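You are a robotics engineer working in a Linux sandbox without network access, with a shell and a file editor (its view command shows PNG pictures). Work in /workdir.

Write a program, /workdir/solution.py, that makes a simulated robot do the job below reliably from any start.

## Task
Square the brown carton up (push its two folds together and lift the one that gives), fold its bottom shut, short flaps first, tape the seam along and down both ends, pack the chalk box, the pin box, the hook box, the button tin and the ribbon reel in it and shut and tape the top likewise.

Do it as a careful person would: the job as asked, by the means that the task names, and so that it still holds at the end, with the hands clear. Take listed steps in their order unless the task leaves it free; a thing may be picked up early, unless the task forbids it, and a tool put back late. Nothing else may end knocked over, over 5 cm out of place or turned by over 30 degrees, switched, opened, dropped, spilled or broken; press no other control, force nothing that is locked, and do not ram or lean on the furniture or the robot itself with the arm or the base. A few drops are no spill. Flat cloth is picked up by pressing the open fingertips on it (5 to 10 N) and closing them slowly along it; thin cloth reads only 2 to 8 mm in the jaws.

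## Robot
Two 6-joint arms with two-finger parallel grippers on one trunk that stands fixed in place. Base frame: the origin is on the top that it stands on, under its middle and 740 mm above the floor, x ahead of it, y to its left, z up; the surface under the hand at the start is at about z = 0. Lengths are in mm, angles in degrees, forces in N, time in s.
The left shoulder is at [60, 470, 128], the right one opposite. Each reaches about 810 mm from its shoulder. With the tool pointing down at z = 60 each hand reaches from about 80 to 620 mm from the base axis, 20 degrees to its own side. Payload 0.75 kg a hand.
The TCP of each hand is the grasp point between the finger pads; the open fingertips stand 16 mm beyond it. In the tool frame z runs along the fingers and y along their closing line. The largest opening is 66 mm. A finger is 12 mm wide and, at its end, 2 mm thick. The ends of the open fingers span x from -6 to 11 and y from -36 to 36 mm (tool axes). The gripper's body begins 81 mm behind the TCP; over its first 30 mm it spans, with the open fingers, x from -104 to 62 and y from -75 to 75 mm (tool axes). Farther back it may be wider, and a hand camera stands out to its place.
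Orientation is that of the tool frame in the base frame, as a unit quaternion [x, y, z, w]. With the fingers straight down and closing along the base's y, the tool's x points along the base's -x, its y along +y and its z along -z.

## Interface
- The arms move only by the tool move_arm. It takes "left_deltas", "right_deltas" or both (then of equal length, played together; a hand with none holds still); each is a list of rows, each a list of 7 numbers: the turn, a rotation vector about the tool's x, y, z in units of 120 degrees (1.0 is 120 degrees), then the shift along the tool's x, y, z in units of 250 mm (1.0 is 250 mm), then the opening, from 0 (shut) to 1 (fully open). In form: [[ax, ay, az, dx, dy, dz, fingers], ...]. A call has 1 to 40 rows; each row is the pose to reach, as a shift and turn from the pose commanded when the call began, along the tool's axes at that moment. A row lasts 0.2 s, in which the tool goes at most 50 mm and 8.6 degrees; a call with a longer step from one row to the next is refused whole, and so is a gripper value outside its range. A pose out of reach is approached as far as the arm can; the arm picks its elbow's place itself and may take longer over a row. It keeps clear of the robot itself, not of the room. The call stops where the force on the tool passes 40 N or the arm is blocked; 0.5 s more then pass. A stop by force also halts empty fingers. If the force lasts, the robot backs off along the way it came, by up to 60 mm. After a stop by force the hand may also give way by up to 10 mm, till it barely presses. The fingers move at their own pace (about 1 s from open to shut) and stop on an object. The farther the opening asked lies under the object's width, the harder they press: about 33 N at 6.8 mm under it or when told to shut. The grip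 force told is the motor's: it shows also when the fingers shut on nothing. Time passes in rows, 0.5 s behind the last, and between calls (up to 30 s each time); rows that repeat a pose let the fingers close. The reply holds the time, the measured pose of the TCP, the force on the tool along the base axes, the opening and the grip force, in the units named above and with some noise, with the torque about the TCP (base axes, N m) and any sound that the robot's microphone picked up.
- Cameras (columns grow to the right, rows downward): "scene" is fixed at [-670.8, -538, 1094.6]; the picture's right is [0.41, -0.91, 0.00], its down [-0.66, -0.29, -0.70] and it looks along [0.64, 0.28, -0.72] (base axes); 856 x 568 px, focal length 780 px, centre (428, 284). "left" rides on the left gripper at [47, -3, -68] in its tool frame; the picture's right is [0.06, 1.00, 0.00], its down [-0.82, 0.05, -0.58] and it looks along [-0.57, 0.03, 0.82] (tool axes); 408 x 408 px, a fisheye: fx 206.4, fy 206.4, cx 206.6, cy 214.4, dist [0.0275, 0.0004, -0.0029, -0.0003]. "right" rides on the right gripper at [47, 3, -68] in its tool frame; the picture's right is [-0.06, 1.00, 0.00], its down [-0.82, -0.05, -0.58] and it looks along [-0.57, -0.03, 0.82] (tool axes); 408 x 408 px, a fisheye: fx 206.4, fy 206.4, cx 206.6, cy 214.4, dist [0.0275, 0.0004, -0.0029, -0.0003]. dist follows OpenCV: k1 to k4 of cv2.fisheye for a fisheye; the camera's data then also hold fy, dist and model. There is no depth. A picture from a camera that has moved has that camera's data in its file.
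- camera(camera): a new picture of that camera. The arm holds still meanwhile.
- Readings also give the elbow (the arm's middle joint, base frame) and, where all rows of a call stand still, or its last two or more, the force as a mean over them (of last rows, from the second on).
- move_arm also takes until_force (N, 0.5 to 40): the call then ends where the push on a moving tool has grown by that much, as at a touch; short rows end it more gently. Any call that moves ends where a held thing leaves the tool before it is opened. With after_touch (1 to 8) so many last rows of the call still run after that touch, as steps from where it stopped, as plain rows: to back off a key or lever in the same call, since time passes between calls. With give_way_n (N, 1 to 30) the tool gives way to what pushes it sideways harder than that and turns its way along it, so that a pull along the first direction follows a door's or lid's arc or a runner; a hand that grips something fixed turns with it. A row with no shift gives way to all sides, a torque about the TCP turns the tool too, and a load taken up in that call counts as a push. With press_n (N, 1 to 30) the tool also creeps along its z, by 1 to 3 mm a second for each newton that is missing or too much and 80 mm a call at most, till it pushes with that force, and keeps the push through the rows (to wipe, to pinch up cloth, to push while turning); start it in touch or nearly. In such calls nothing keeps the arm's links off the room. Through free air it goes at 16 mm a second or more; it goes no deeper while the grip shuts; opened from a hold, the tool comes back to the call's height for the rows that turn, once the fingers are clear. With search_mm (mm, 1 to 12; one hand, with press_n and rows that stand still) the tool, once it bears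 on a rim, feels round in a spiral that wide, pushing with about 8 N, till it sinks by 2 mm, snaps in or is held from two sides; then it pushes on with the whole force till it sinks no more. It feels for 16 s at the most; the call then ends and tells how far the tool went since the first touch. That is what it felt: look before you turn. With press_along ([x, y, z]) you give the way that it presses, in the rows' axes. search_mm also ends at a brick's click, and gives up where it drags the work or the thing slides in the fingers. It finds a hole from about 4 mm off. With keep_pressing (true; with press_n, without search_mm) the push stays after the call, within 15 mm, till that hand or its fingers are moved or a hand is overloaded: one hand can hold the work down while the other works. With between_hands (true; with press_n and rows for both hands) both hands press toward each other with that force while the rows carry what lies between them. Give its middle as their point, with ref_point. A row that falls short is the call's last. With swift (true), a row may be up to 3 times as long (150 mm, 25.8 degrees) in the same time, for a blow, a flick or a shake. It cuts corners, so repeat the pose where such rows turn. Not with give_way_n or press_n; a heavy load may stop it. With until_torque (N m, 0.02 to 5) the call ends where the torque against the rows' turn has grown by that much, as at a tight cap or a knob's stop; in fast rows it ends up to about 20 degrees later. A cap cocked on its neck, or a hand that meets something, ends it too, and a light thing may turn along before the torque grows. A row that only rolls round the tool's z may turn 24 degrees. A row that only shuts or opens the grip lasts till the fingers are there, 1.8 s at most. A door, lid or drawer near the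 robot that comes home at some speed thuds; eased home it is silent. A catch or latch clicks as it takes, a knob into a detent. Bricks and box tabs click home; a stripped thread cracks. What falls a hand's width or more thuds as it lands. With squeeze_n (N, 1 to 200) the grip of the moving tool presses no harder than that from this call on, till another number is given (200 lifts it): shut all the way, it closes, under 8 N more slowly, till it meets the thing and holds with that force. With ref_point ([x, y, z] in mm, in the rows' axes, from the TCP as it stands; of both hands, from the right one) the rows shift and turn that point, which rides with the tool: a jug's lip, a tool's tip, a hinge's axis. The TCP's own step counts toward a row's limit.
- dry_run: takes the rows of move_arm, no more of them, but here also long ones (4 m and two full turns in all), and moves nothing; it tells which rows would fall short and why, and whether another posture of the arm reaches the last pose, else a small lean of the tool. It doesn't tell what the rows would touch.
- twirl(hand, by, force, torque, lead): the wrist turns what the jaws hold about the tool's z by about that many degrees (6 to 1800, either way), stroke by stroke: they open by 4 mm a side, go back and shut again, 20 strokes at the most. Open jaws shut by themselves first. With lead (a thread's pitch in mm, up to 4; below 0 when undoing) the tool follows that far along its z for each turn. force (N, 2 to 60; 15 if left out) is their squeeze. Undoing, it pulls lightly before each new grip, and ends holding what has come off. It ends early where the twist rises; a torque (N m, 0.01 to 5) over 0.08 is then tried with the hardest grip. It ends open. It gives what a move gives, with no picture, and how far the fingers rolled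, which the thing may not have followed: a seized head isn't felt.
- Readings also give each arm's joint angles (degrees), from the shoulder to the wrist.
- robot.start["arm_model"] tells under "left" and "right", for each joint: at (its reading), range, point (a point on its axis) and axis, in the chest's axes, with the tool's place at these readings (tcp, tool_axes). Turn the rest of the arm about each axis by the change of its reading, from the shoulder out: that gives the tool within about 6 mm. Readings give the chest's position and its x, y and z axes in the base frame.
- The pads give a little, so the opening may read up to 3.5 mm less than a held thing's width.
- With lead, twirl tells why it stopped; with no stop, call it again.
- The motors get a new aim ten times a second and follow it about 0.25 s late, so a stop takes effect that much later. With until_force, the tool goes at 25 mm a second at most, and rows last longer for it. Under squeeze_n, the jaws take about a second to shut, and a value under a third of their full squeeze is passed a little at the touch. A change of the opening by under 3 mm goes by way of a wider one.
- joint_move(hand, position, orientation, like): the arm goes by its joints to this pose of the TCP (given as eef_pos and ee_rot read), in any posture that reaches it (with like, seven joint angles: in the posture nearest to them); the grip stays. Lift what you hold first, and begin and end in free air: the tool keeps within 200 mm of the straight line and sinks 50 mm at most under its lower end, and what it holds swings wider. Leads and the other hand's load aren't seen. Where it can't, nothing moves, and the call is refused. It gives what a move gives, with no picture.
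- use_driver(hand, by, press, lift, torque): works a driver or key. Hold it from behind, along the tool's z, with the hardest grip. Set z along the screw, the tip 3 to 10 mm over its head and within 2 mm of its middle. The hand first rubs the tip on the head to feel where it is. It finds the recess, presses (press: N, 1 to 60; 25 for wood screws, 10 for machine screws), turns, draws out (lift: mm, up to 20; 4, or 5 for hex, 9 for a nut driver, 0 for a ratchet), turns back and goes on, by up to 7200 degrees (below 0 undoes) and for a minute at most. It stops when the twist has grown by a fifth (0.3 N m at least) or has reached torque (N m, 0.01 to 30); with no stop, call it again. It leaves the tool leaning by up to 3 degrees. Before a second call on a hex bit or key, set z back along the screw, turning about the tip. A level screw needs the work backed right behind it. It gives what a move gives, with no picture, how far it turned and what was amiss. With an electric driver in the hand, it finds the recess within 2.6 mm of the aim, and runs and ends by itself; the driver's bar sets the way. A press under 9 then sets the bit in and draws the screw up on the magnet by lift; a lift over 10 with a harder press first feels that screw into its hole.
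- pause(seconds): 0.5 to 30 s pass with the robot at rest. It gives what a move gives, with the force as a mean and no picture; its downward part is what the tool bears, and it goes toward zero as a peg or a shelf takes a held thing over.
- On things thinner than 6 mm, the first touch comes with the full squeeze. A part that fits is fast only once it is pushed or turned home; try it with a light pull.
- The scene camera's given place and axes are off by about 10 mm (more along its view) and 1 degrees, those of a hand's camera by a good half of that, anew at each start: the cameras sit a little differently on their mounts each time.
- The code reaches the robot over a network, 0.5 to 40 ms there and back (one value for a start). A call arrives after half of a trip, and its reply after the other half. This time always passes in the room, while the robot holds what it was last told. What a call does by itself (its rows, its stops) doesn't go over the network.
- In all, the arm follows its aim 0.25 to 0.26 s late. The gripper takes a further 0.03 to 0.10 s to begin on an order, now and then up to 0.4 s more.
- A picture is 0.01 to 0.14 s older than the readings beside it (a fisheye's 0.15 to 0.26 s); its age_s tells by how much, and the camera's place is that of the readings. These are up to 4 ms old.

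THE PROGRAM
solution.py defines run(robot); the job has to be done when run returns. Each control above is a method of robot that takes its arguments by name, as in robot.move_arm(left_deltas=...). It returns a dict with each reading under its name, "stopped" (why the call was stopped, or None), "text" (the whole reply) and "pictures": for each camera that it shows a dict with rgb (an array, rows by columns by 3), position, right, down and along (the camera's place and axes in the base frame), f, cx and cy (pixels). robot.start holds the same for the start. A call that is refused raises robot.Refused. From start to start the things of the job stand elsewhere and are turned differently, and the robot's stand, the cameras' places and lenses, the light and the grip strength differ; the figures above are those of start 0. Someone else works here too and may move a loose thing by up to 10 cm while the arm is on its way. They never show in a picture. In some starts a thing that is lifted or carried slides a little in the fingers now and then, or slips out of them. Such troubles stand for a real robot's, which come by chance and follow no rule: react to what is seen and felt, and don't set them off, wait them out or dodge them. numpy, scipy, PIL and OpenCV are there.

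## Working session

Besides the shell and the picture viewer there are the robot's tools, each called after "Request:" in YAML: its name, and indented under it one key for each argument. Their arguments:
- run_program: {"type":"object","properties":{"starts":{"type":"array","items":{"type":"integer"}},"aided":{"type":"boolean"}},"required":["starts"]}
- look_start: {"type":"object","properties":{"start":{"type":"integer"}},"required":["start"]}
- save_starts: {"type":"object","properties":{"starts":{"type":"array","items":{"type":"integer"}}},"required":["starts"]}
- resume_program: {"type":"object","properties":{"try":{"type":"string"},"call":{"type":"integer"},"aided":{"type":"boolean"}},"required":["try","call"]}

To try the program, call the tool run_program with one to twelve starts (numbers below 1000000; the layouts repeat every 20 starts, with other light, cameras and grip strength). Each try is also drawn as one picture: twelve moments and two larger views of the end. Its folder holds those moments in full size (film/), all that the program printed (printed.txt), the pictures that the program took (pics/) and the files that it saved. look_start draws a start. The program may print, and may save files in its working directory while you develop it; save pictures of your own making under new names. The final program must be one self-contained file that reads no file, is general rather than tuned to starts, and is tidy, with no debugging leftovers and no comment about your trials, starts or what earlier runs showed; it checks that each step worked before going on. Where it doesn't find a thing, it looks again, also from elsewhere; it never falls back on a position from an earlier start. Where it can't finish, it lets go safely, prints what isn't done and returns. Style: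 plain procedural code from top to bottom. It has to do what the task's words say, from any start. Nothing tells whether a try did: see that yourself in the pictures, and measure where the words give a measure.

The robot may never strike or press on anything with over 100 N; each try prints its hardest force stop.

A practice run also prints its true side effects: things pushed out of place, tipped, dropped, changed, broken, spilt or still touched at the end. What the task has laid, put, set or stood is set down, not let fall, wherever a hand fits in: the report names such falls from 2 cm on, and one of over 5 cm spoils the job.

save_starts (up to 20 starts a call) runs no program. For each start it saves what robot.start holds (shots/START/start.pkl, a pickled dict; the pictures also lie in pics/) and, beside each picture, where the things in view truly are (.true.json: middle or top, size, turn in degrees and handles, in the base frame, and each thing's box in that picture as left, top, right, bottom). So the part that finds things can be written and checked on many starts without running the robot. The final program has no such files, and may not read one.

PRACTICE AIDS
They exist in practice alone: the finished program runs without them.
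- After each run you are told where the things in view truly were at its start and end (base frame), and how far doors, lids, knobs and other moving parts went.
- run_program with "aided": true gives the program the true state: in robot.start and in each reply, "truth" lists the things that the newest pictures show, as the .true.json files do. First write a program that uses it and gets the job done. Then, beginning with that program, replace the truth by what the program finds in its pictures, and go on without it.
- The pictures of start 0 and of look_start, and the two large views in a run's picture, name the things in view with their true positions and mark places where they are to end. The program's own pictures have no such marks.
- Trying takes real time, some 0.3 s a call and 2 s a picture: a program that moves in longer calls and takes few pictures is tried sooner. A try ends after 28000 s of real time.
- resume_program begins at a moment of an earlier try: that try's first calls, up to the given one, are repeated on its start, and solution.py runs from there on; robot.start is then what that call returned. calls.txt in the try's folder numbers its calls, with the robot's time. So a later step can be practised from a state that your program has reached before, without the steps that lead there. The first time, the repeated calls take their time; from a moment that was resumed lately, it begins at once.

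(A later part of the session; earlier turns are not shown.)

```bash
cd /workdir; cat src/p3.py
```

```text
# ---------------------------------------------------------------- sliding things about

WORK = placed(200, -20, 15)  # where both hands reach the carton and the tape gun passes the camera pole
STATIONS = [(x, y) for x in range(130, 251, 15) for y in range(180, 331, 15)]  # for the board, left of the carton


def drag(ways, force):
    """Presses the fingertips of one or both hands on a thing and slides it along their ways. It takes two hands to turn it."""
    swing(**{hand: shifted(way[0], Z * 70) for hand, way in ways.items()})
    move(**{hand: shifted(way[0], Z * 20) for hand, way in ways.items()})
    settle(*ways)
    for hand, way in ways.items():
        if abs(touch(hand, way[0].p[2])) > 14:
            raise Trouble('the fingertips have come down on something else')
    give = {hand: Z * (rig.aim[hand].p[2] - way[0].p[2]) for hand, way in ways.items()}
    push = dict.fromkeys(ways, 0.)
    paths = {hand: ways[hand][:1] * 3 + path + path[-1:] * 2 for hand, path in in_steps(ways, 30, 6).items()}
    for step in range(1, min(map(len, paths.values()))):
        for hand, path in paths.items():
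            push[hand] += np.clip(force - force_on(hand)[2], -10, 10) * 0.8
            give[hand] += 0.7 * level(path[step - 1].p - pose_of(hand).p) * (step > 2)
        if not move(**{hand: shifted(path[step], give[hand] - Z * push[hand] * softness(hand, path[step].p))
                       for hand, path in paths.items()}, mm=11, deg=3, may_stop=True):
            break
    move(**{hand: [Pose(pose_of(hand).p + Z * rise, rig.aim[hand].R) for rise in (5, 70)] for hand in ways})


def fingers_on(hand, pose, spot, side):
    """Fingertips on a spot of a thing with the camera towards one of its sides; they slant where that helps the arm."""
    point, side = local(pose, *spot), pose.R @ side
    inward = level(SHOULDER[hand] - point)
    slant = np.interp(np.linalg.norm(inward), [170, 300, 500, 600], [22, 0, 0, -18]) * (side @ unit(inward))
    return tips_at(point, slanted(side, slant, side))


def slide(hand, spot, side, way, opening, force):
    """Drags a thing by one spot through a list of its poses."""
    rig.opening[hand] = opening
    drag({hand: [fingers_on(hand, pose, spot, side) for pose in way]}, force)


def towards_shoulder(hand, pose, spot):
    return pose.R.T @ unit(level(SHOULDER[hand] - local(pose, *spot)))


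def gap_to(name, item, points):
    """Level distance of points from an item's outline."""
    size = ITEMS[name]
    offset = ((points - item.p) @ item.R)[..., :2]
    if size.round:
        return np.linalg.norm(offset, axis=-1) - size.width / 2
    beyond = np.abs(offset) - [size.length / 2, size.width / 2]
    return np.linalg.norm(np.maximum(beyond, 0), axis=-1) + np.minimum(beyond.max(axis=-1), 0)


def flap_room(pose, box):
    """How far the hand's body is from the open carton."""
    return (np.abs((pose.p + HAND_CORNERS @ pose.R.T - box.p) @ box.R) - [HALF_LENGTH, 140, 168]).max(axis=1).min()


def free_spot(board, items, way, box):
    """A place on the board with room for two fingertips, from which a pull does not turn it; and the camera's side."""
    travel = board.R.T @ (way[-1].p - board.p)

    def worth(spot):
        tips = spot + np.outer([-32, 32], X)
        room = [(BOARD[:2] - np.abs(tips[:, :2])).min() + 10, 24]
        room += [gap_to(name, item, board.p + tips @ board.R.T).min() for name, item in items.items()]
        return min(room) - 0.001 * abs(np.cross(spot, travel)[2]) - 0.01 * np.linalg.norm(spot[:2])

    def arm_room(spot, side):
        poses = [fingers_on(LEFT, pose, spot, side) for pose in way]
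        room = [min(2 * joint_room(LEFT, shifted(pose, Z * 70)) - 6, base_room(LEFT, pose)) for pose in poses]
        return min(0, *room, *[0.5 * flap_room(pose, box) - 5 for pose in poses if box]) + 0.5 * board.R[:, 1] @ (Y - X) * side[1]

    spots = sorted((np.array([x, y, BOARD[2]]) for x in range(-100, 101, 10) for y in range(-70, 71, 5)), key=worth)
    return max(((spot, side) for spot in spots[-150:] for side in (Y, -Y)), key=lambda choice: worth(choice[0]) + arm_room(*choice))


def slide_between_items(board, items, way, box):
    """Has a last look at the items from just above, before the fingers go down on the board."""
    rig.opening[LEFT] = 62
    swing(left=shifted(fingers_on(LEFT, board, *free_spot(board, items, way, box)), Z * 80), hold=2)
    items = {**items, **moved(look(LEFT), items)}
    slide(LEFT, *free_spot(board, items, way, box), way, 62, 16)


def carried(items, board, place):
    """Where the items come to lie when the board is moved."""
    R = place.R @ board.R.T
    return {name: Pose(place.p + R @ (item.p - board.p), R @ item.R) if item.p[2] > 0 else item for name, item in items.items()}


def outline(pose, first, last, half_width):
    corners = [local(pose, x, y * half_width) for x, y in ((first, -1), (last, -1), (last, 1), (first, 1), (first, -1))]
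    return np.vstack([np.linspace(*side, 12) for side in zip(corners, corners[1:])])


def board_room(board, items, taken):
    """The board's least clearance from the points taken, the pole, the left arm's base and the back of the table."""
    beyond = np.abs((np.vstack([taken, [[48, 0, 0], [34, 34, 0], [0, 48, 0]]]) - board.p) @ board.R)[:, :2] - BOARD[:2]
    edge = outline(board, -BOARD[0], BOARD[0], BOARD[1])
    room = [beyond.max(axis=1).min(), (np.interp(edge[:, 1], [190, 260], [375, 320]) - edge[:, 0]).min()]
    return min(room + [gap_to(name, item, SHOULDER[LEFT]) - 95 for name, item in items.items()])


def slide_board(board, items, worth, enough, stations, box=None):
    """Slides the board to where it is worth most, till it is worth enough; returns it and the items as they then lie."""
    for attempt in range(5):
        places = [placed(x, y, yaw_of(board)) for x, y in stations]
        if worth(board, items) > enough:
            return board, items
        goal = max(places, key=lambda place: worth(place, carried(items, board, place)) - 0.02 * apart(place, board)[0])
        if worth(board, items) > worth(goal, carried(items, board, goal)) - 4 - 3 * attempt:
            return board, items
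        way = [board, goal]
        if apart(board, goal)[0] > 150:
            low = min(way, key=lambda pose: pose.p[1])
            way.insert(1, placed(min(low.p[0], 215), max(low.p[1], 110), yaw_of(board)))
        slid = tried(slide_between_items, board, items, way, box)
        board, items = slid and tried(see_goods, goal, items) or see_goods(board, items)
    raise Trouble('the board does not slide to its place')


def clear_board(board, items):
    """Makes room for squaring the carton up."""
    taken = np.vstack([outline(SQUARING, -140, 260, 122), outline(WORK, -HALF_LENGTH, HALF_LENGTH, HALF_WIDTH + 30)])
    under_hand = outline(SQUARING, -285, -235, 42)

    def worth(place, goods):
        return min(25, board_room(place, goods, taken), *[gap_to(name, item, under_hand).min() for name, item in goods.items()])

    return slide_board(board, items, worth, 8, STATIONS)[0]


def return_board(home, board):
    slide_board(*see_goods(board, []), lambda place, items: -apart(place, home)[0], -15, [home.p[:2]])


# ---------------------------------------------------------------- squaring up

SQUARING = placed(183, -45, -121)  # the wall that lies on the table, with the flat carton between pole and leaflet


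def turning_grip(way):
    """The right hand's way on the flat carton: as far from the left fold as the arm's base, the pole and the leaflet allow."""
    def poses(x, y):
        return [tips_at(local(pose, x, y, 13), SQUARING.R @ slanted(X, 3, X)) for pose in way]

    def worth(spot):
        room = [min(base_room(RIGHT, pose) - 15, pose.p[0] - 70, 215 - pose.p[0]) for pose in poses(*spot)]
        return spot[0] + 10 * min(0, *room)

    return poses(*max(((x, y) for x in range(60, 221, 20) for y in range(-80, 81, 20) if x > 130 or abs(y) > 50), key=worth))


def bring_sleeve(sleeve):
    """Slides the flat carton, whose x runs from its left fold to its right one, to where it is squared up."""
    for attempt in range(5):
        distance, angle = apart(sleeve, SQUARING)
        if distance < 9 + 2 * attempt and angle < 4 + attempt:
            return sleeve
        if sleeve.p[1] < -230:
            way = [sleeve, placed(70 + 0.4 * sleeve.p[0], -205, yaw_of(sleeve))]
            spot = [-35, 0, 12]
            tried(slide, RIGHT, spot, towards_shoulder(RIGHT, sleeve, spot), way, FULL_OPENING, 10)
        else:
            way = [sleeve, SQUARING]
            if sleeve.p[1] < -140:
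                way.insert(1, placed(148, -130, (yaw_of(sleeve) + 3 * yaw_of(SQUARING)) / 4))
            rig.opening.update(left=0, right=0)
            tried(drag, {LEFT: [tips_at(local(pose, -90, 5, 9), SQUARING.R @ slanted(X, 33, -X)) for pose in way],
                         RIGHT: turning_grip(way)}, 10)
            nudge(LEFT, Z * 80 + Y * 130)
        sleeve, _ = see_sleeve(way[-1], [2])
    raise Trouble('the flat carton does not slide to its place')


def squeeze_folds(u, start, force):
    """The right hand pushes the carton against the left one, keeping its height and line, till it bears with a force."""
    backstop = pose_of(LEFT).p
    for _ in range(24):
        off = start.p - pose_of(RIGHT).p
        push = force_on(RIGHT) @ u
        if push > force or off @ u > 65:
            return push > force
        given, backstop = level(backstop - pose_of(LEFT).p), pose_of(LEFT).p
        move(left=shifted(rig.aim[LEFT], given * 2 + u * 1.5 * (push > 5)),
             right=shifted(rig.aim[RIGHT], -u * (3 if push > 5 else 6) + (off - u * (off @ u)) * 0.8), mm=5)
    return False


def lift_fold(force):
    """Lifts the right fold round the left one, keeping up the squeeze, till it gives; else lays it down again."""
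    span, way_back = np.linalg.norm(tips_of(RIGHT) - tips_of(LEFT)), []
    for _ in range(16):
        line = tips_of(RIGHT) - tips_of(LEFT)
        if np.linalg.norm(line) < span - 7:
            return True
        along = unit(line)
        way_back.insert(0, Pose(pose_of(RIGHT).p - along * 6, rig.aim[RIGHT].R))
        nudge(RIGHT, unit(Z - along * along[2]) * 12 - along * np.clip(force - force_on(RIGHT) @ along, -4, 4) * 0.7, mm=7)
    move(right=way_back, mm=15)
    return False


def open_sleeve(sleeve, angle, height):
    """Pushes the two folds together and lifts the right one till the walls stand about square. Returns their right hinge.

    A flat carton gives most readily where the right fingertip meets it at the height of the crease."""
    u, v = sleeve.R[:, 0], sleeve.R[:, 1]
    flat = angle < 8
    left = tips_at(local(sleeve, -126, -12), slanted(u, 42, -v))
    right = tips_at(local(sleeve, 132 + 151 * cos(angle), -12, 0 if flat else 151 * sin(angle) - 3), slanted(-u, 4, u))
    rig.opening.update(left=0, right=0)
    swing(left=shifted(left, Z * 100), right=shifted(right, Z * 100))
    move(left=shifted(left, Z * 25), right=shifted(right, Z * 25))
    settle(LEFT, RIGHT)
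    touch(LEFT, left.p[2])
    left = Pose(left.p + Z * (pose_of(LEFT).p[2] - 4 - left.p[2]), left.R)
    if flat:
        touch(RIGHT, right.p[2])
        right = Pose(right.p + Z * (pose_of(RIGHT).p[2] + height - right.p[2]), right.R)
    move(left=left, right=right, hold=1)
    settle(RIGHT)
    squeezed = squeeze_folds(u, right, 23 if flat else 5)
    fold = Pose(pose_of(RIGHT).p - level(pose_of(LEFT).p), right.R)
    if not squeezed or flat and not lift_fold(26):
        move(**{hand: [Pose(pose_of(hand).p + u * away + Z * rise, rig.aim[hand].R) for rise in (3, 100)]
                for hand, away in ((LEFT, -6), (RIGHT, 6))}, mm=20)
        raise Trouble('the fold does not give')
    backstop, reached = level(pose_of(LEFT).p), np.degrees(np.arcsin(min(1, tips_of(RIGHT)[2] / 150)))
    left = Pose(backstop + Z * left.p[2] + u * 6, left.R)
    for now in [step for step in (20, 30, 45, 60, 75) if step > reached + 5] + [84]:
        arc = 150 * (u * (cos(now) - cos(angle)) + Z * (sin(now) - sin(angle)))
        move(left=left, right=shifted(fold, backstop + arc - u * 6), mm=8, hold=1)
    return level(pose_of(LEFT).p) + u * 238


def overbend(hinge, u):
    """Leans the walls over as far as they go, so that they spring back to square. Returns the pose of the wall below."""
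    R = slanted(u, 26, u)

    def at(angle, sink):
        return tips_at(hinge + 153 * (u * cos(angle) + Z * sin(angle)) + u * 6 - Z * (6 + sink), R)

    move(right=[at(90, 0), at(97, 8)], deg=4, mm=8, hold=1)
    out = shifted(rig.aim[LEFT], Z * 40 - u * 30)
    move(left=[out, shifted(out, Z * 130 - u * 80)], mm=20)
    move(right=[at(105, 10), at(115, 10)], mm=8)
    for _ in range(3):
        if tips_of(RIGHT)[2] > 119:
            move(right=[at(angle, 10) for angle in (125, 135, 150) if at(angle, 10).p[2] < rig.aim[RIGHT].p[2]], mm=5, until_force=15)
    hinge = level(pose_of(RIGHT).p + R[:, 2] * 16) + u * 102
    wait(25)
    move(right=[at(angle, min(8, (angle - 110) / 2)) for angle in (130, 120, 110, 100, 88, 76)], mm=10)
    nudge(RIGHT, Z * 80 + u * 20)
    return placed(*(hinge - u * 112)[:2], heading(u))


def square_up():
    """Returns the pose of the wall that the opened carton lies on, and the angle of the walls."""
    sleeve, angle = see_sleeve(placed(150, -270, -100), [2], sure=False)
    for height in (7.5, 5, 9, 7, 3):
        if angle < 8:
            sleeve = bring_sleeve(sleeve)
        opened = tried(lambda: overbend(open_sleeve(sleeve, angle, height), sleeve.R[:, 0]))
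        sleeve, angle = see_sleeve(opened or sleeve, [90, 55, 25, 2] if opened else [2, 25, 55, 90])
        if abs(angle - 92) < 16:
            return sleeve, angle
    raise Trouble('the carton does not stay square')


def push_past_pole(sleeve, angle):
    """Pushes the opened carton along till the right hand can get at its bottom flaps."""
    for _ in range(3):
        u = sleeve.R[:, 0]
        travel = (sleeve.p[1] + 170) / -u[1]
        if travel - 150 * cos(angle) < 10:
            return sleeve, angle
        start = tips_at(local(sleeve, -134, 0, 30), slanted(u, 45, -u))
        rig.opening[LEFT] = FULL_OPENING
        swing(left=shifted(start, Z * 60 - u * 20))
        move(left=start)
        settle(LEFT)
        nudge(LEFT, u * (travel + 18), mm=12, hold=1)
        nudge(LEFT, Z * 110 + Y * 230 + X * 60)
        sleeve, angle = see_sleeve(shifted(sleeve, u * travel), [80])
    raise Trouble('the carton does not slide past the camera pole')


def stand_on_top(sleeve, angle):
    """Takes the lying carton by its upper bottom flap and stands it at the work place, bottom up."""
    centre = local(sleeve, 151 * cos(angle), 0, 151 * sin(angle) - 73)
    hold = np.array([np.clip(48 - 90 * cos(angle), 20, 40), -100., 77.])
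    grip = pointing([-sin(35) * cos(12), cos(35) * cos(12), -sin(12)], X)
    grasp = Pose(centre + sleeve.R @ hold, sleeve.R @ grip)
    before = shifted(grasp, grasp.R[:, 2] * -74)
    rig.opening[RIGHT] = FULL_OPENING
< truncated lines 300-587 >
...turn see_grip(held)


def gun_at(box, middle, held, place, lean):
    """The tool pose that puts the roller at a place on the lid, with the gun leaning towards the robot."""
    a, b = box.R[:, 0], box.R[:, 1]
    roller = Pose(local(box, *place) + Z * (middle + LID), turn(b, -lean) @ np.column_stack([-Z, a, -b]))
    return chained(roller, inverse(Pose(local(held, *ROLLER), held.R)))


# The roller's aim: along the seam, over the lid, and the gun's lean. The aim lies inside the carton, and the arm's give
# turns that into the pressure that makes the tape stick. At the far end the stretched arm sags by about 20 mm.
BESIDE_CARTON = (0, -235, 150), 30
ONTO_FAR_END = [(134, -28, 12), (105, -26, 6), (80, -18, 5)]
UP_FAR_END = [(77, -6, 7), (78, 6, 11), (83, 17, 20)]
ROUND_FAR_EDGE = (98, 27, 28)
ONTO_LID = [(93, 30, 22), (87, 14, 16)]
FAR_HALF = [(83, 2, 12), (52, 0, 12), (18, -2, 12)]
NEAR_HALF = [(-14, -5, 15), (-46, -11, 20), (-74, -17, 27), (-98, -22, 34), (-114, -25, 40)]
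ROUND_NEAR_EDGE = [(-138, -8, 52), (-146, 2, 58), (-140, -8, 58)]
ONTO_NEAR_END = [(-124, -10, 58), (-110, -4, 58), (-98, 3, 58)]
GUN_SWAY = 4.  # how far left of its reckoned place the weight of the gun bends the roller


def steady_from_side(box, middle):
    """The left hand leaves the seam to the gun, and presses on the left flap instead."""
    a, b = box.R[:, 0], box.R[:, 1]
    back = b * cos(30) + a * sin(30)
    hold = tips_at(local(box, -20, 58, middle + LID + 3), slanted(-back, 48, back))
    lifted = shifted(rig.aim[LEFT], Z * (pose_of(LEFT).p[2] + 35 - rig.aim[LEFT].p[2]))
    rig.opening[LEFT] = 30
    move(left=[lifted, shifted(lifted, b * 90), shifted(hold, Z * 40), shifted(hold, Z * 12)])
    settle(LEFT)
    press_down(LEFT, 18)


def tape_seam(box, middle, held):
    """Up the far end, along the seam and down the near end, where setting the gun upright cuts the tape.

    Tells whether the strip is whole. The hand is aimed by the grip seen in the air; a load pries the gun from that."""
    a, b = box.R[:, 0], box.R[:, 1]
    trim = -Y * GUN_SWAY

    def at(along, height, lean):
        return gun_at(box, middle, held, trim + [along, 0, height], lean)

    def roller():
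        return (local(chained(pose_of(RIGHT), pried), *ROLLER) - local(box, 0, -GUN_SWAY, middle + LID)) @ box.R

    def roll(*steps, force=None):
        """Each step is repeated till the roller is on the seam, and bears on the lid with that force."""
        for step in steps:
            for _ in range(4):
                move(right=at(*step), mm=6, deg=2.5, hold=1)
                aside, missing = roller()[1], force - force_on(RIGHT)[2] if force else 0
                trim[1:] = np.clip(trim[1:] - [0.7 * aside, missing], [-40, -20], 25)
                if abs(aside) < 6 and missing < 4:
                    break

    def press_on(step):
        """Aims ever deeper into the far end till tape is heard to be laid there."""
        roll(step)
        while not rig.heard and trim[0] > -16:
            trim[0] -= 6
            roll(step)
        last, rig.heard = rig.heard[-1:], []
        return last == ['rip']

    def roll_till(reached, first, change, most, force=None):
        for step in first + np.outer(range(most), change):
            roll(step, force=force)
            if reached():
                return step
        raise Trouble('the tape gun does not do its work')

    press_down(LEFT, 16)
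    move(right=[at(150, 40, 28), at(156, -5, 22), at(148, -28, 16)], hold=2)
    held = pried = see_grip(held)
    trim[2] = np.clip(-48 - roller()[2], -10, 15)
    rig.heard.clear()
    roll(*ONTO_FAR_END)
    begun = [press_on(step) for step in UP_FAR_END]
    trim[0] = 0
    roll(ROUND_FAR_EDGE)
    roll_till(lambda: roller()[0] < 108 and roller()[2] > 5, (96, 37, 28), (0, 5, 0), 8)
    held = pried = see_grip(held)
    trim[2] = 0
    roll(*ONTO_LID)
    roll(*FAR_HALF, force=9)
    steady_from_side(box, middle)
    pried = see_grip(pried)
    roll(*NEAR_HALF, force=7)
    pried = see_grip(pried)
    roll_till(lambda: roller()[0] < -90, (-124, -27, 44), (-7, 0, 0), 10, force=6)
    trim[2] = 0
    roll(*ROUND_NEAR_EDGE)
    held = pried = see_grip(held)
    rips = len(rig.heard) + 2
    trim += [0, -10, np.clip(-16 - roller()[2], -15, 15) * 0.8]
    roll(*ONTO_NEAR_END)
    low = roll_till(lambda: roller()[2] < -33, (-88, 0, 58), (0, -5, 0), 12)
    roll_till(lambda: rig.heard[-1:] != ['rip'], low + (0, 8, -6), (0, 4, -4), 7)
    nudge(RIGHT, -a * 55 - b * 15, mm=10)
    nudge(RIGHT, Z * 90 - b * 70, mm=15)
    lifted = shifted(rig.aim[LEFT], Z * 50)
    move(left=[lifted, shifted(lifted, Z * 50 + X * 80 + Y * 40)])
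    return any(begun[:2]) and rig.heard[:rips] == ['rip'] * rips


def stow_gun(box, middle, held):
    swing(right=gun_at(box, middle, held, *BESIDE_CARTON))
    put_back(RIGHT)


def shut_and_tape(middle, flaps):
    box = retried(shut_flaps, middle, flaps)
    held = retried(take_gun, box, middle, hands=[RIGHT])
    whole = tape_seam(box, middle, held)
    if not tried(stow_gun, box, middle, held, hands=[RIGHT]):
        tried(gun_in_place, hands=[RIGHT])
    box, covered = see_taped(box, middle)
    if not whole or not covered:
        raise Trouble('the tape has not stuck all the way')
    return box


# ---------------------------------------------------------------- turning over and sliding

def turn_over(box):
    """Pinches the long walls between one left and two right fingertips and rolls the carton about that line.

    It lags behind the right hand, which therefore rolls by more than half a turn."""
    def both(angle, height, share, gap):
        place = between(box, shifted(WORK, -4 * X), share)
        a, b = place.R[:, 0], place.R[:, 1]
        centre = local(place, z=height) - (a * 8 + b * 22) * max(0, sin(angle))
        pivot = pointing(-b - Z * tan(35) - a * tan(25), -Z) @ turn(Z, 240)
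        up, pitch = turn(b, -angle) @ (Z * cos(15) - a * sin(15)), 32 * cos(angle)
        roller = pointing(b * cos(pitch) - up * sin(pitch), up)
        return tips_at(centre + b * (82 + gap), pivot), tips_at(centre - b * (82 + gap), roller)

    def go(*stages, **options):
        left, right = zip(*[both(*stage) for stage in stages])
        move(left=list(left), right=list(right), **options)

    rig.opening.update(left=0, right=FULL_OPENING)
    swing(*[shifted(pose, Z * 60) for pose in both(-12, 130, 0, 22)])
    go((-12, 102, 0, 25), (-12, 102, 0, 15))
    settle(LEFT, RIGHT)
    go((-12, 102, 0, -8), mm=5, hold=1)
    go(*[(angle, height, share, -8) for angle, height, share in (
        (-12, 137, 0), (10, 165, 0.2), (45, 180, 0.4), (90, 190, 0.6), (135, 190, 0.8), (165, 170, 1), (188, 145, 1))], mm=15, deg=6)
    go((188, 105, 1, -8), (182, 68, 1, -7), mm=6, hold=1)
    go((182, 72, 1, 20), mm=8)
    go((180, 190, 1, 30))


def turn_upright(box):
    for _ in range(3):
        tried(turn_over, box)
        if tried(see_carton, WORK, UPRIGHT, UP):
            return
        box, _ = see_taped(WORK, BOTTOM_UP)
    raise Trouble('the carton does not turn over')


OFF_BOARD_PLACE = [placed(184, -22, 15), placed(178, -32, -20), placed(141, -130, -20), placed(141, -190, -12), placed(160, -250, -5)]


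def slide_carton(box, middle, way):
    """Slides it between both hands, which bear on its long walls."""
    def both(place, gap, rise=7):
        b, height, y = place.R[:, 1], middle + rise, place.p[1]
        return (tips_at(local(place, 0, HALF_WIDTH + 5 + gap, height), slanted(-b, np.interp(y, [-140, -35], [62, 25]), b)),
                tips_at(local(place, 0, -HALF_WIDTH - 7 - gap, height), slanted(b, np.interp(y, [-250, -190], [9, 15]), -b)))

    def go(*stages, **options):
        left, right = zip(*[both(*stage) for stage in stages])
        move(left=list(left), right=list(right), **options)

    rig.opening.update(left=FULL_OPENING, right=FULL_OPENING)
    swing(*both(box, 15, 82))
    go((box, 15))
    settle(LEFT, RIGHT)
    go((box, -9), mm=5)
    go(*[(place, -9) for place in way], mm=12, deg=3, hold=1)
    go((way[-1], 4, 12), (way[-1], 4, 112), mm=15)
    return way[-1]


def slide_off_board_place(box):
    for _ in range(3):
        tried(slide_carton, box, UPRIGHT, [place for place in OFF_BOARD_PLACE if place.p[1] < box.p[1] + 25])
        swing(left=PARKED)
        box, _ = see_taped(OFF_BOARD_PLACE[-1], UPRIGHT, [RIGHT])
        if box.p[1] < OFF_BOARD_PLACE[-1].p[1] + 25:
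            return
    raise Trouble('the carton does not slide out of the way')


# ---------------------------------------------------------------- packing

OUT_OF_THE_WAY = Pose(np.array([230., -400., 280.]), DOWN)  # for the right hand


def grasp_room(name, grasp, items, box):
    """The least clearance of a grasp: from the arm's limits and base, the other items and the carton's flaps."""
    half = ITEMS[name].width / 2 + 18
    fingers = grasp.p + np.array([[x, y, 0] for x in (-10, 10) for y in (-half, half)]) @ grasp.R.T
    room = [2 * joint_room(LEFT, shifted(grasp, Z * rise)) for rise in (0, 45)]
    room += [base_room(LEFT, grasp) + 12, flap_room(grasp, box) + 4]
    room += [gap_to(other, item, fingers).min() + 8 for other, item in items.items() if other != name]
    return min(room)


def item_grasp(item, bracket_side, lean):
    out = turn(Z, bracket_side)[:, 0]
    return Pose(item.p + Z * 24 - out * 8 * sin(lean), slanted(out, lean, -out))


def best_grasp(name, items, box):
    """Returns the clearance, the compass direction of the hand's bracket and the lean."""
    item = items[name]
    sides = range(0, 360, 20) if ITEMS[name].round else (yaw_of(item), yaw_of(item) + 180)
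    return max((min(grasp_room(name, item_grasp(item, side, lean), items, box), 22 - abs(lean - 22) / 10), side, lean)
               for side in sides for lean in (16, 22, 28))


def pick(name, items, box):
    """Returns how high the hand then is over the item's underside, and its lean."""
    size, item = ITEMS[name], items[name]
    _, side, lean = best_grasp(name, items, box)
    rig.opening[LEFT] = min(FULL_OPENING, size.width + 18)
    grasp = item_grasp(item, side, lean)
    swing(left=Pose(np.array([245., 185., 200.]), grasp.R))
    move(left=shifted(grasp, Z * 45), hold=1)
    settle(LEFT)
    view = look(LEFT)
    if moved(view, items):
        raise Trouble('an item has been moved')
    close_up = fit_item([view], name, item, 20)
    seen = close_up.pose if close_up.match > 0.55 else item
    if not size.round:
        side += wrapped(yaw_of(seen) - yaw_of(item), 180)
    grasp = item_grasp(seen, side, lean)
    move(left=shifted(grasp, Z * 30), hold=1)
    settle(LEFT)
    touch(LEFT, item.p[2] + 19)
    rig.aim[LEFT] = Pose(pose_of(LEFT).p, grasp.R)
    nudge(LEFT, Z * 3)
    height = pose_of(LEFT).p[2] - item.p[2]
    if height > 36:
        raise Trouble(f'a finger has landed on the {name}')
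    take_hold(LEFT, name, size.width, 20)
    nudge(LEFT, Z * 45, mm=15)
    move(left=Pose(np.array([245., 185., 205.]), grasp.R))
    return height, lean


def place(name, box, floor, hang, lean):
    """Boxes are stacked right of the middle and round things left of it, clear of where the short flaps swing."""
    size = ITEMS[name]
    across = 33 if size.round else -35
    side = yaw_of(box) + (90 - 25 if size.round else -90)
    out = turn(Z, side)[:, 0]
    goal = Pose(local(box, 0, across, floor + hang) - out * 8 * sin(lean), slanted(out, lean, -out))
    above = Pose(local(box, 0, across * 0.6, 205), slanted(out, 5, -out))
    swing(left=above)
    move(left=Pose(local(box, 0, across * 0.7, 130), slanted(out, 10, -out)), hold=1)
    settle(LEFT)
    move(left=shifted(goal, Z * 22), mm=12, hold=1)
    settle(LEFT)
    touch(LEFT, goal.p[2])
    rig.aim[LEFT] = Pose(pose_of(LEFT).p, goal.R)
    nudge(LEFT, Z)
    if abs(width_of(LEFT) - size.width) > 8:
        raise Trouble(f'the {name} is no longer in the hand')
    del rig.taken[LEFT]
    set_jaws(LEFT, min(FULL_OPENING, size.width + 14))
    move(left=[shifted(rig.aim[LEFT], Z * 50 - out * 8), above], mm=20)


def pack_item(name, others, bench):
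    """The bench remembers the board, the carton, how high each stack in it is, and what has been picked up."""
    size, box = ITEMS[name], bench.box
    taken = outline(box, -HALF_LENGTH, HALF_LENGTH, HALF_WIDTH + 10)

    def worth(place, items):
        room = min(25, board_room(place, items, taken))
        return room if room < 3 else min(room + 10, best_grasp(name, items, box)[0])

    if name in bench.picked and lies_in(box, name):
        return
    bench.board, items = slide_board(*see_goods(bench.board, [name] + others), worth, 8, STATIONS, box)
    items[name] = see_item(name, items[name], bench.board)
    hang, lean = pick(name, items, box)
    bench.picked.add(name)
    bench.box, _ = see_carton(box, UPRIGHT, (-50, -50, -5, -5), [RIGHT])
    swing(right=OUT_OF_THE_WAY)
    place(name, bench.box, bench.floors[size.round], hang, lean)
    if not lies_in(bench.box, name) and item_fitter(name, bench.board)(look_down_on(bench.board, 0), bench.board, 240).match > 0.55:
        raise Trouble(f'the {name} is not in the carton')
    bench.floors[size.round] += size.height


def open_wide():
    """Spreads the upright carton's long flaps till the hand fits between them."""
    box, flaps = see_carton(WORK, UPRIGHT, UP)
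    if max(flaps[:2]) > -38:
        spread_long_flaps(box, UPRIGHT, 110)
        box, flaps = see_carton(box, UPRIGHT, (-50, -50, 0, 0))
    if max(flaps[:2]) > -38:
        raise Trouble('a long flap is in the way')
    return box


def pack(board):
    """Returns where the board then lies."""
    bench = SimpleNamespace(box=retried(open_wide), board=board, floors={True: 6., False: 6.}, picked=set())
    swing(right=OUT_OF_THE_WAY)
    for count, name in enumerate(ITEMS):
        retried(pack_item, name, list(ITEMS)[count + 1:], bench)
    return bench.board


# ---------------------------------------------------------------- the job

def do_job(undone):
    calibrate()
    home, items = see_goods(placed(240, 100, 0), ITEMS, sure=False)
    board = clear_board(home, items)
    stand_up(*square_up())
    undone.pop(0)
    box = retried(shut_and_tape, BOTTOM_UP, UP)
    undone.pop(0)
    turn_upright(box)
    board = pack(board)
    undone.pop(0)
    box = retried(shut_and_tape, UPRIGHT, (-50, -50, 0, 0))
    undone.pop(0)
    slide_off_board_place(box)
    return_board(home, board)
    undone.pop(0)
    retried(gun_in_place, hands=[RIGHT])
    undone.pop(0)


def run(robot):
    connect(robot)
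    undone = ['squaring the carton up', 'shutting and taping its bottom', 'packing it', 'shutting and taping its top',
              'sliding the board back to its place', 'putting the tape gun back']
    try:
        do_job(undone)
    except (Trouble, robot.Refused) as trouble:
        print(f'Stopped: {trouble}. Not done: {", ".join(undone)}.')
        with suppress(Trouble, robot.Refused):
            withdraw()
```

```bash
cd /workdir; sed -n 298,590p src/p3.py
```

```text
    before = shifted(grasp, grasp.R[:, 2] * -74)
    rig.opening[RIGHT] = FULL_OPENING
    swing(right=Pose(before.p + Z * 35 - Y * 45, pointing(grasp.R[:, 2] - Z * 0.3, grasp.R[:, 0])))
    move(right=[shifted(before, -Y * 25), before])
    settle(RIGHT)
    move(right=grasp, hold=1)
    set_jaws(RIGHT, 0, squeeze_n=200)
    if width_of(RIGHT) < 1:
        raise Trouble('the hand has not got the flap')
    swivel = wrapped(yaw_of(WORK) + 180 - yaw_of(sleeve))
    path = []
    for tipped, share, turned in ((20, 0, 0), (45, 0, 0), (70, 0.3, 0), (90, 0.75, 0.2), (90, 1, 0.6), (90, 1, 1)):
        R = turn(Z, swivel * turned) @ sleeve.R @ turn(X, -tipped)
        point = level(centre) * (1 - share) + WORK.p * share + Z * (120 * sin(tipped) + 79 * cos(tipped) + 20)
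        path.append(Pose(point + R @ hold, R @ turn(X, min(12, tipped / 5)) @ grip))
    move(right=path, mm=20, deg=6)
    settle(RIGHT)
    nudge(RIGHT, -Z * 20, mm=6, hold=1)
    set_jaws(RIGHT, 40)
    nudge(RIGHT, Z * 70)


def stand_up(sleeve, angle):
    for _ in range(3):
        tried(lambda: stand_on_top(*push_past_pole(sleeve, angle)))
        if tried(see_carton, WORK, BOTTOM_UP, UP):
            return
        sleeve, angle = see_sleeve(sleeve, [90, 70])
    raise Trouble('the carton does not stand')


# ---------------------------------------------------------------- flaps

def on_both_sides(at, steps):
    """Poses for both hands; side is 1 for the left hand and -1 for the right one."""
    return {hand: [at(side, *np.atleast_1d(step)) for step in steps] for hand, side in ((LEFT, 1), (RIGHT, -1))}


def swing_both(at, step):
    swing(**{hand: way[0] for hand, way in on_both_sides(at, [step]).items()})


def spread_long_flaps(box, middle, last):
    """Bends them outwards, which makes room for the hands. Each open hand straddles a flap."""
    def at(side, angle, rise=0):
        out = box.R[:, 1] * side
        tip = (local(box, 0, 73 * side, middle + LONG_CREASE + rise)
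               + 45 * (Z * cos(angle) + out * sin(angle)) + 3 * (Z * sin(angle) - out * cos(angle)))
        return tips_at(tip + 33 * (out * cos(10) - Z * sin(10)), slanted(-out, 10, box.R[:, 0]))

    rig.opening.update(left=FULL_OPENING, right=FULL_OPENING)
    swing_both(at, (-25, 70))
    move(**on_both_sides(at, [(-25, 50)]))
    settle(LEFT, RIGHT)
    move(**on_both_sides(at, [(-25, 5)]), mm=15)
    settle(LEFT, RIGHT)
    move(**on_both_sides(at, np.linspace(-10, last, 8)), mm=7, hold=1)
    wait(2)
    move(**on_both_sides(at, [last - 25, last - 50, (last - 65, 20), (last - 65, 80)]), mm=15)


# fingertips on their way round a short flap: inwards from the crease, height over it, slant of the hand. At first the
# finger's back overhangs the flap's edge like a wedge, which presses the carton on the table.
SHORT_FLAP_ARC = [(-45, 54, -20), (-22, 50, -20), (0, 43, -20), (20, 39, -11), (38, 30, 1), (48, 14, 10), (50, 0, 16),
                  (45, -14, 16), (34, -30, 10), (22, -40, 4)]


def fold_short_flaps(box, middle):
    """Both at once, and far down into the carton, so that they spring back level.

    The fingers drift outwards against the skew that their lean gives the walls, and farther if a flap catches on a wall."""
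    def at(side, inwards, height, slant):
        out, own = box.R[:, 0] * side, box.R[:, 1] * side
        return tips_at(local(box, (110 - inwards) * side, (0.12 * inwards + aside) * side, middle + SHORT_CREASE + height),
                       pointing(-Z - out * tan(slant) - own * tan(19), own))

    aside = -5
    rig.opening.update(left=0, right=0)
    swing_both(at, (-40, 115, -20))
    move(**on_both_sides(at, SHORT_FLAP_ARC[:1]))
    settle(LEFT, RIGHT)
    for first in (1, 4, 4):
        if follow(**on_both_sides(at, SHORT_FLAP_ARC[first:])):
            break
        move(**on_both_sides(at, SHORT_FLAP_ARC[5:6]), mm=12)
        aside += 7
    wait(14)
    move(**on_both_sides(at, [(34, -25, 10), (44, 0, 14), (44, 40, 14), (30, 115, 0)]), mm=12)


def bring_to_work(box, middle, flaps):
    """Both hands pinch the spread long flaps and slide the carton to the work place. The left hand keeps its hold."""
    def at(side, place, angles, back=0):
        out, angle = place.R[:, 1] * side, -angles[0 if side > 0 else 1]
        R = slanted(-out, 20, place.R[:, 0])
        return Pose(local(place, 0, 77 * side, middle + LONG_CREASE) + (Z * cos(angle) + out * sin(angle)) * 54 - R[:, 2] * back, R)

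    def both(*where):
        return {LEFT: [at(1, *where)], RIGHT: [at(-1, *where)]}

    rig.opening.update(left=56, right=56)
    swing(at(1, box, flaps, 75), at(-1, box, flaps, 75))
    move(**both(box, flaps, 48))
    settle(LEFT, RIGHT)
    move(**both(box, flaps), mm=15)
    move(**both(box, (-20, -20)), mm=8, hold=1)
    settle(LEFT, RIGHT)
    rig.opening.update(left=0, right=0)
    play({hand: [rig.aim[hand]] for hand in SHOULDER}, hold=5, squeeze_n=200)
    follow(**{hand: way * 3 for hand, way in both(WORK, (-20, -20)).items()}, deg=3)
    let_go_of_flap(RIGHT)
    nudge(LEFT, -Z * 6)
    return WORK


def let_go_of_flap(hand):
    set_jaws(hand, 40)
    nudge(hand, rig.aim[hand].R[:, 2] * -70)


# a fingertip on its way round a long flap: distance from the seam, height over the crease, slant of the hand
LONG_FLAP_ARC = [(168, -5, 15), (148, 2, 18), (135, 22, 22), (112, 42, 27), (88, 54, 30), (64, 54, 33), (44, 42, 35),
                 (35, 24, 35), (33, 10, 35), (33, -2, 35)]


def fold_long_flaps(box, middle):
    """One after the other. The right hand stays astride the edge, a finger on its flap and one backing the wall."""
    def at(side, across, height, slant):
        a, out = box.R[:, 0], box.R[:, 1] * side
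        tip = local(box, 0, across * side, middle + LONG_CREASE + height)
        if side > 0:
            return tips_at(tip, slanted(-out, slant, out))
        R = turn(Z, -15) @ slanted(-out, slant + 10, -a)
        return tips_at(tip - R[:, 1] * 34, R)

    for hand, side in ((RIGHT, -1), (LEFT, 1)):
        if width_of(hand) < 12:
            let_go_of_flap(hand)
        rig.opening[hand] = FULL_OPENING
        swing(**{hand: at(side, 175, 110, 15)})
        move(**{hand: at(side, *LONG_FLAP_ARC[0])})
        settle(hand)
        move(**{hand: [at(side, *step) for step in LONG_FLAP_ARC]}, mm=8, deg=3, hold=1)
        press_down(hand, 14 if hand == RIGHT else 6)
    wait(5)
    move(left=[at(1, *step) for step in LONG_FLAP_ARC[-2:-6:-1] + [(88, 80, 34)]], mm=15)


def hold_long_flaps(box, middle):
    """The left hand takes over both flaps, one finger on each, at the near end."""
    a, b = box.R[:, 0], box.R[:, 1]
    back, across = b * sin(25) - a * cos(25), a * sin(25) + b * cos(25)

    def at(angle, rise=0):
        tip = (local(box, -61, 75, middle + LONG_CREASE + rise) - across * 26
               + 52 * (Z * cos(angle) - b * sin(angle)) + 8 * (b * cos(angle) + Z * sin(angle)))
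        return tips_at(tip, slanted(-back, 30, back))

    rig.opening[LEFT] = 50
    swing(left=at(10, 45))
    move(left=at(25, 20))
    settle(LEFT)
    move(left=[at(45), at(70), at(90), at(90, -20)], mm=8, hold=1)
    away = shifted(rig.aim[RIGHT], Z * 50 - b * 50)
    move(right=[away, shifted(away, Z * 60 - b * 80)])


def shut_flaps(middle, flaps):
    """Folds those that are still open, the short ones first. Returns the carton, with the left hand holding it shut."""
    box, flaps = see_carton(WORK, middle, flaps)
    if min(flaps[2:]) < 82 and max(flaps[:2]) > -15:
        spread_long_flaps(box, middle, 85)
        box, flaps = see_carton(box, middle, (-33, -33, *flaps[2:]))
    if min(flaps[2:]) < 82:
        fold_short_flaps(box, middle)
        box, flaps = see_carton(box, middle, (*flaps[:2], 92, 92))
    if min(flaps[2:]) < 82:
        raise Trouble('a short flap has sprung back')
    if max(flaps[:2]) < 0:
        box = bring_to_work(box, middle, flaps)
    elif max(apart(box, WORK)[0] / 4, apart(box, WORK)[1]) > 5:
        box = slide_carton(box, middle, [WORK])
    fold_long_flaps(box, middle)
    box, flaps = see_carton(box, middle, (50, 88, 92, 92), [LEFT])
    if flaps[0] < 30 or flaps[1] < 70:
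        raise Trouble('a long flap has not gone down')
    hold_long_flaps(box, middle)
    box, flaps = see_carton(box, middle, SHUT, [RIGHT])
    if min(flaps) < 70:
        raise Trouble('a long flap has slipped from the hand')
    return box


# ---------------------------------------------------------------- the tape gun

# where to look for the gun: beside the right arm's base, then under the way along which it is carried
GUN_PLACES = [placed(50, -680, 0), placed(400, -200, -130), placed(400, -640, 130), placed(370, -830, 170)]


def fetch_gun(gun):
    """Lifts the fallen gun by the end of its handle, so that it hangs, and lays it down in its place, hub up."""
    ahead, spot = gun.R[:, 0], level(local(gun, -25)) + Z * 26
    aloft = np.array([270., -290. if spot[1] > SHOULDER[RIGHT][1] else -640., 345.])

    def poses(slant, side):
        return Pose(spot, slanted(-ahead, slant, ahead * side)), Pose(aloft, pointing(-Z, ahead * side))

    def worth(choice):
        low, high = poses(*choice)
        room = [joint_room(RIGHT, pose) for pose in (low, shifted(low, Z * 120), high)]
        return min(20, *room, base_room(RIGHT, low)) - abs(choice[0]) / 10

    slant, side = max(((slant, side) for slant in range(-40, 41, 10) for side in (1, -1)), key=worth)
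    grasp, hanging = poses(slant, side)
    rig.opening[RIGHT] = FULL_OPENING
    swing(right=shifted(grasp, Z * 120))
    move(right=shifted(grasp, Z * 40))
    settle(RIGHT)
    move(right=grasp, hold=1)
    settle(RIGHT)
    set_jaws(RIGHT, 0, squeeze_n=20)
    if abs(width_of(RIGHT) - 23) > 6:
        raise Trouble('the hand has not got the tape gun')
    halfway = between(grasp, hanging, 0.25)
    move(right=[Pose(level(halfway.p) + Z * 190, halfway.R), hanging], mm=15)
    home = chained(rig.gun_home, inverse(gun_grasp(placed(0, 0, 0))))
    ahead = unit(level(home.R[:, 0]))
    down = Pose(level(local(home, -25)) + Z * 30, pointing(-Z, ahead * side * gun.R[2, 2]))
    down = shifted(down, Y * min(0, base_room(RIGHT, down) - 8))
    for pose in (Pose(np.array([255., -470., 345.]), DOWN), shifted(down, ahead * 265 + Z * 300)):
        play({RIGHT: joint_path(RIGHT, rig.aim[RIGHT], pose)}, hold=2)
    rise = 245 + touch(RIGHT, 275)
    move(right=[shifted(down, ahead * 265 * (1 - sin(angle)) + Z * rise * cos(angle)) for angle in range(10, 91, 10)], mm=12, hold=1)
    set_jaws(RIGHT, 55)
    nudge(RIGHT, Z * 120)


def find_gun():
    for place in GUN_PLACES:
        gun = tried(see_gun, place, False, hands=[RIGHT])
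        if gun:
            return gun
    raise Trouble('the tape gun is not to be found')


def gun_in_place(leeway=0):
    """Sees the gun lying in its place, or by a leeway farther out. If it has fallen elsewhere, or on its hub, it is fetched."""
    for attempt in range(3):
        gun = find_gun()
        if not rig.gun_home:
            return gun
        distance, angle = apart(gun_grasp(gun), rig.gun_home)
        farther_out = base_room(RIGHT, gun_grasp(gun)) > base_room(RIGHT, rig.gun_home)
        if gun.R[2, 2] > 0 and distance < 50 + 20 * attempt + leeway * farther_out and angle < 30 + 5 * attempt:
            return gun
        fetch_gun(gun)
    raise Trouble('the tape gun does not come to lie in its place')


def in_reach(hand, poses):
    return 'fall short' not in rig.robot.dry_run(**{hand + '_deltas': rows_for(hand, poses)})['text']


def take_gun(box, middle):
    """Brings it to the carton and returns its pose in the tool's frame. A gun too near the arm's base is first slid outwards.

    It is lifted with a light grip, so that it droops to its rest and cannot do so later."""
    gun = gun_in_place(leeway=90)
    for slides_left in (2, 1, 0):
        grasp = gun_grasp(gun)
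        swing(right=shifted(grasp, Z * 130))
        if not slides_left or in_reach(RIGHT, [shifted(grasp, Y * 5)]):
            break
        goal = shifted(gun, -Y * 18)
        spot = HUB + Z * 54
        slide(RIGHT, spot, towards_shoulder(RIGHT, gun, spot), [gun, goal], 50, 14)
        gun = see_gun(goal)
    rig.opening[RIGHT] = 58
    move(right=shifted(grasp, Z * 40))
    settle(RIGHT)
    move(right=grasp, hold=1)
    settle(RIGHT)
    take_hold(RIGHT, 'tape gun', 23, 18)
    rig.taken[RIGHT] = rig.gun_home = rig.gun_home or rig.taken[RIGHT]
    nudge(RIGHT, Z * 110, mm=15, hold=2)
    nudge(RIGHT, Z * 40, mm=15, squeeze_n=200)
    held = see_grip()
    nudge(RIGHT, Z * 120)
    swing(right=gun_at(box, middle, held, *BESIDE_CARTON))
    return see_grip(held)


def gun_at(box, middle, held, place, lean):
```

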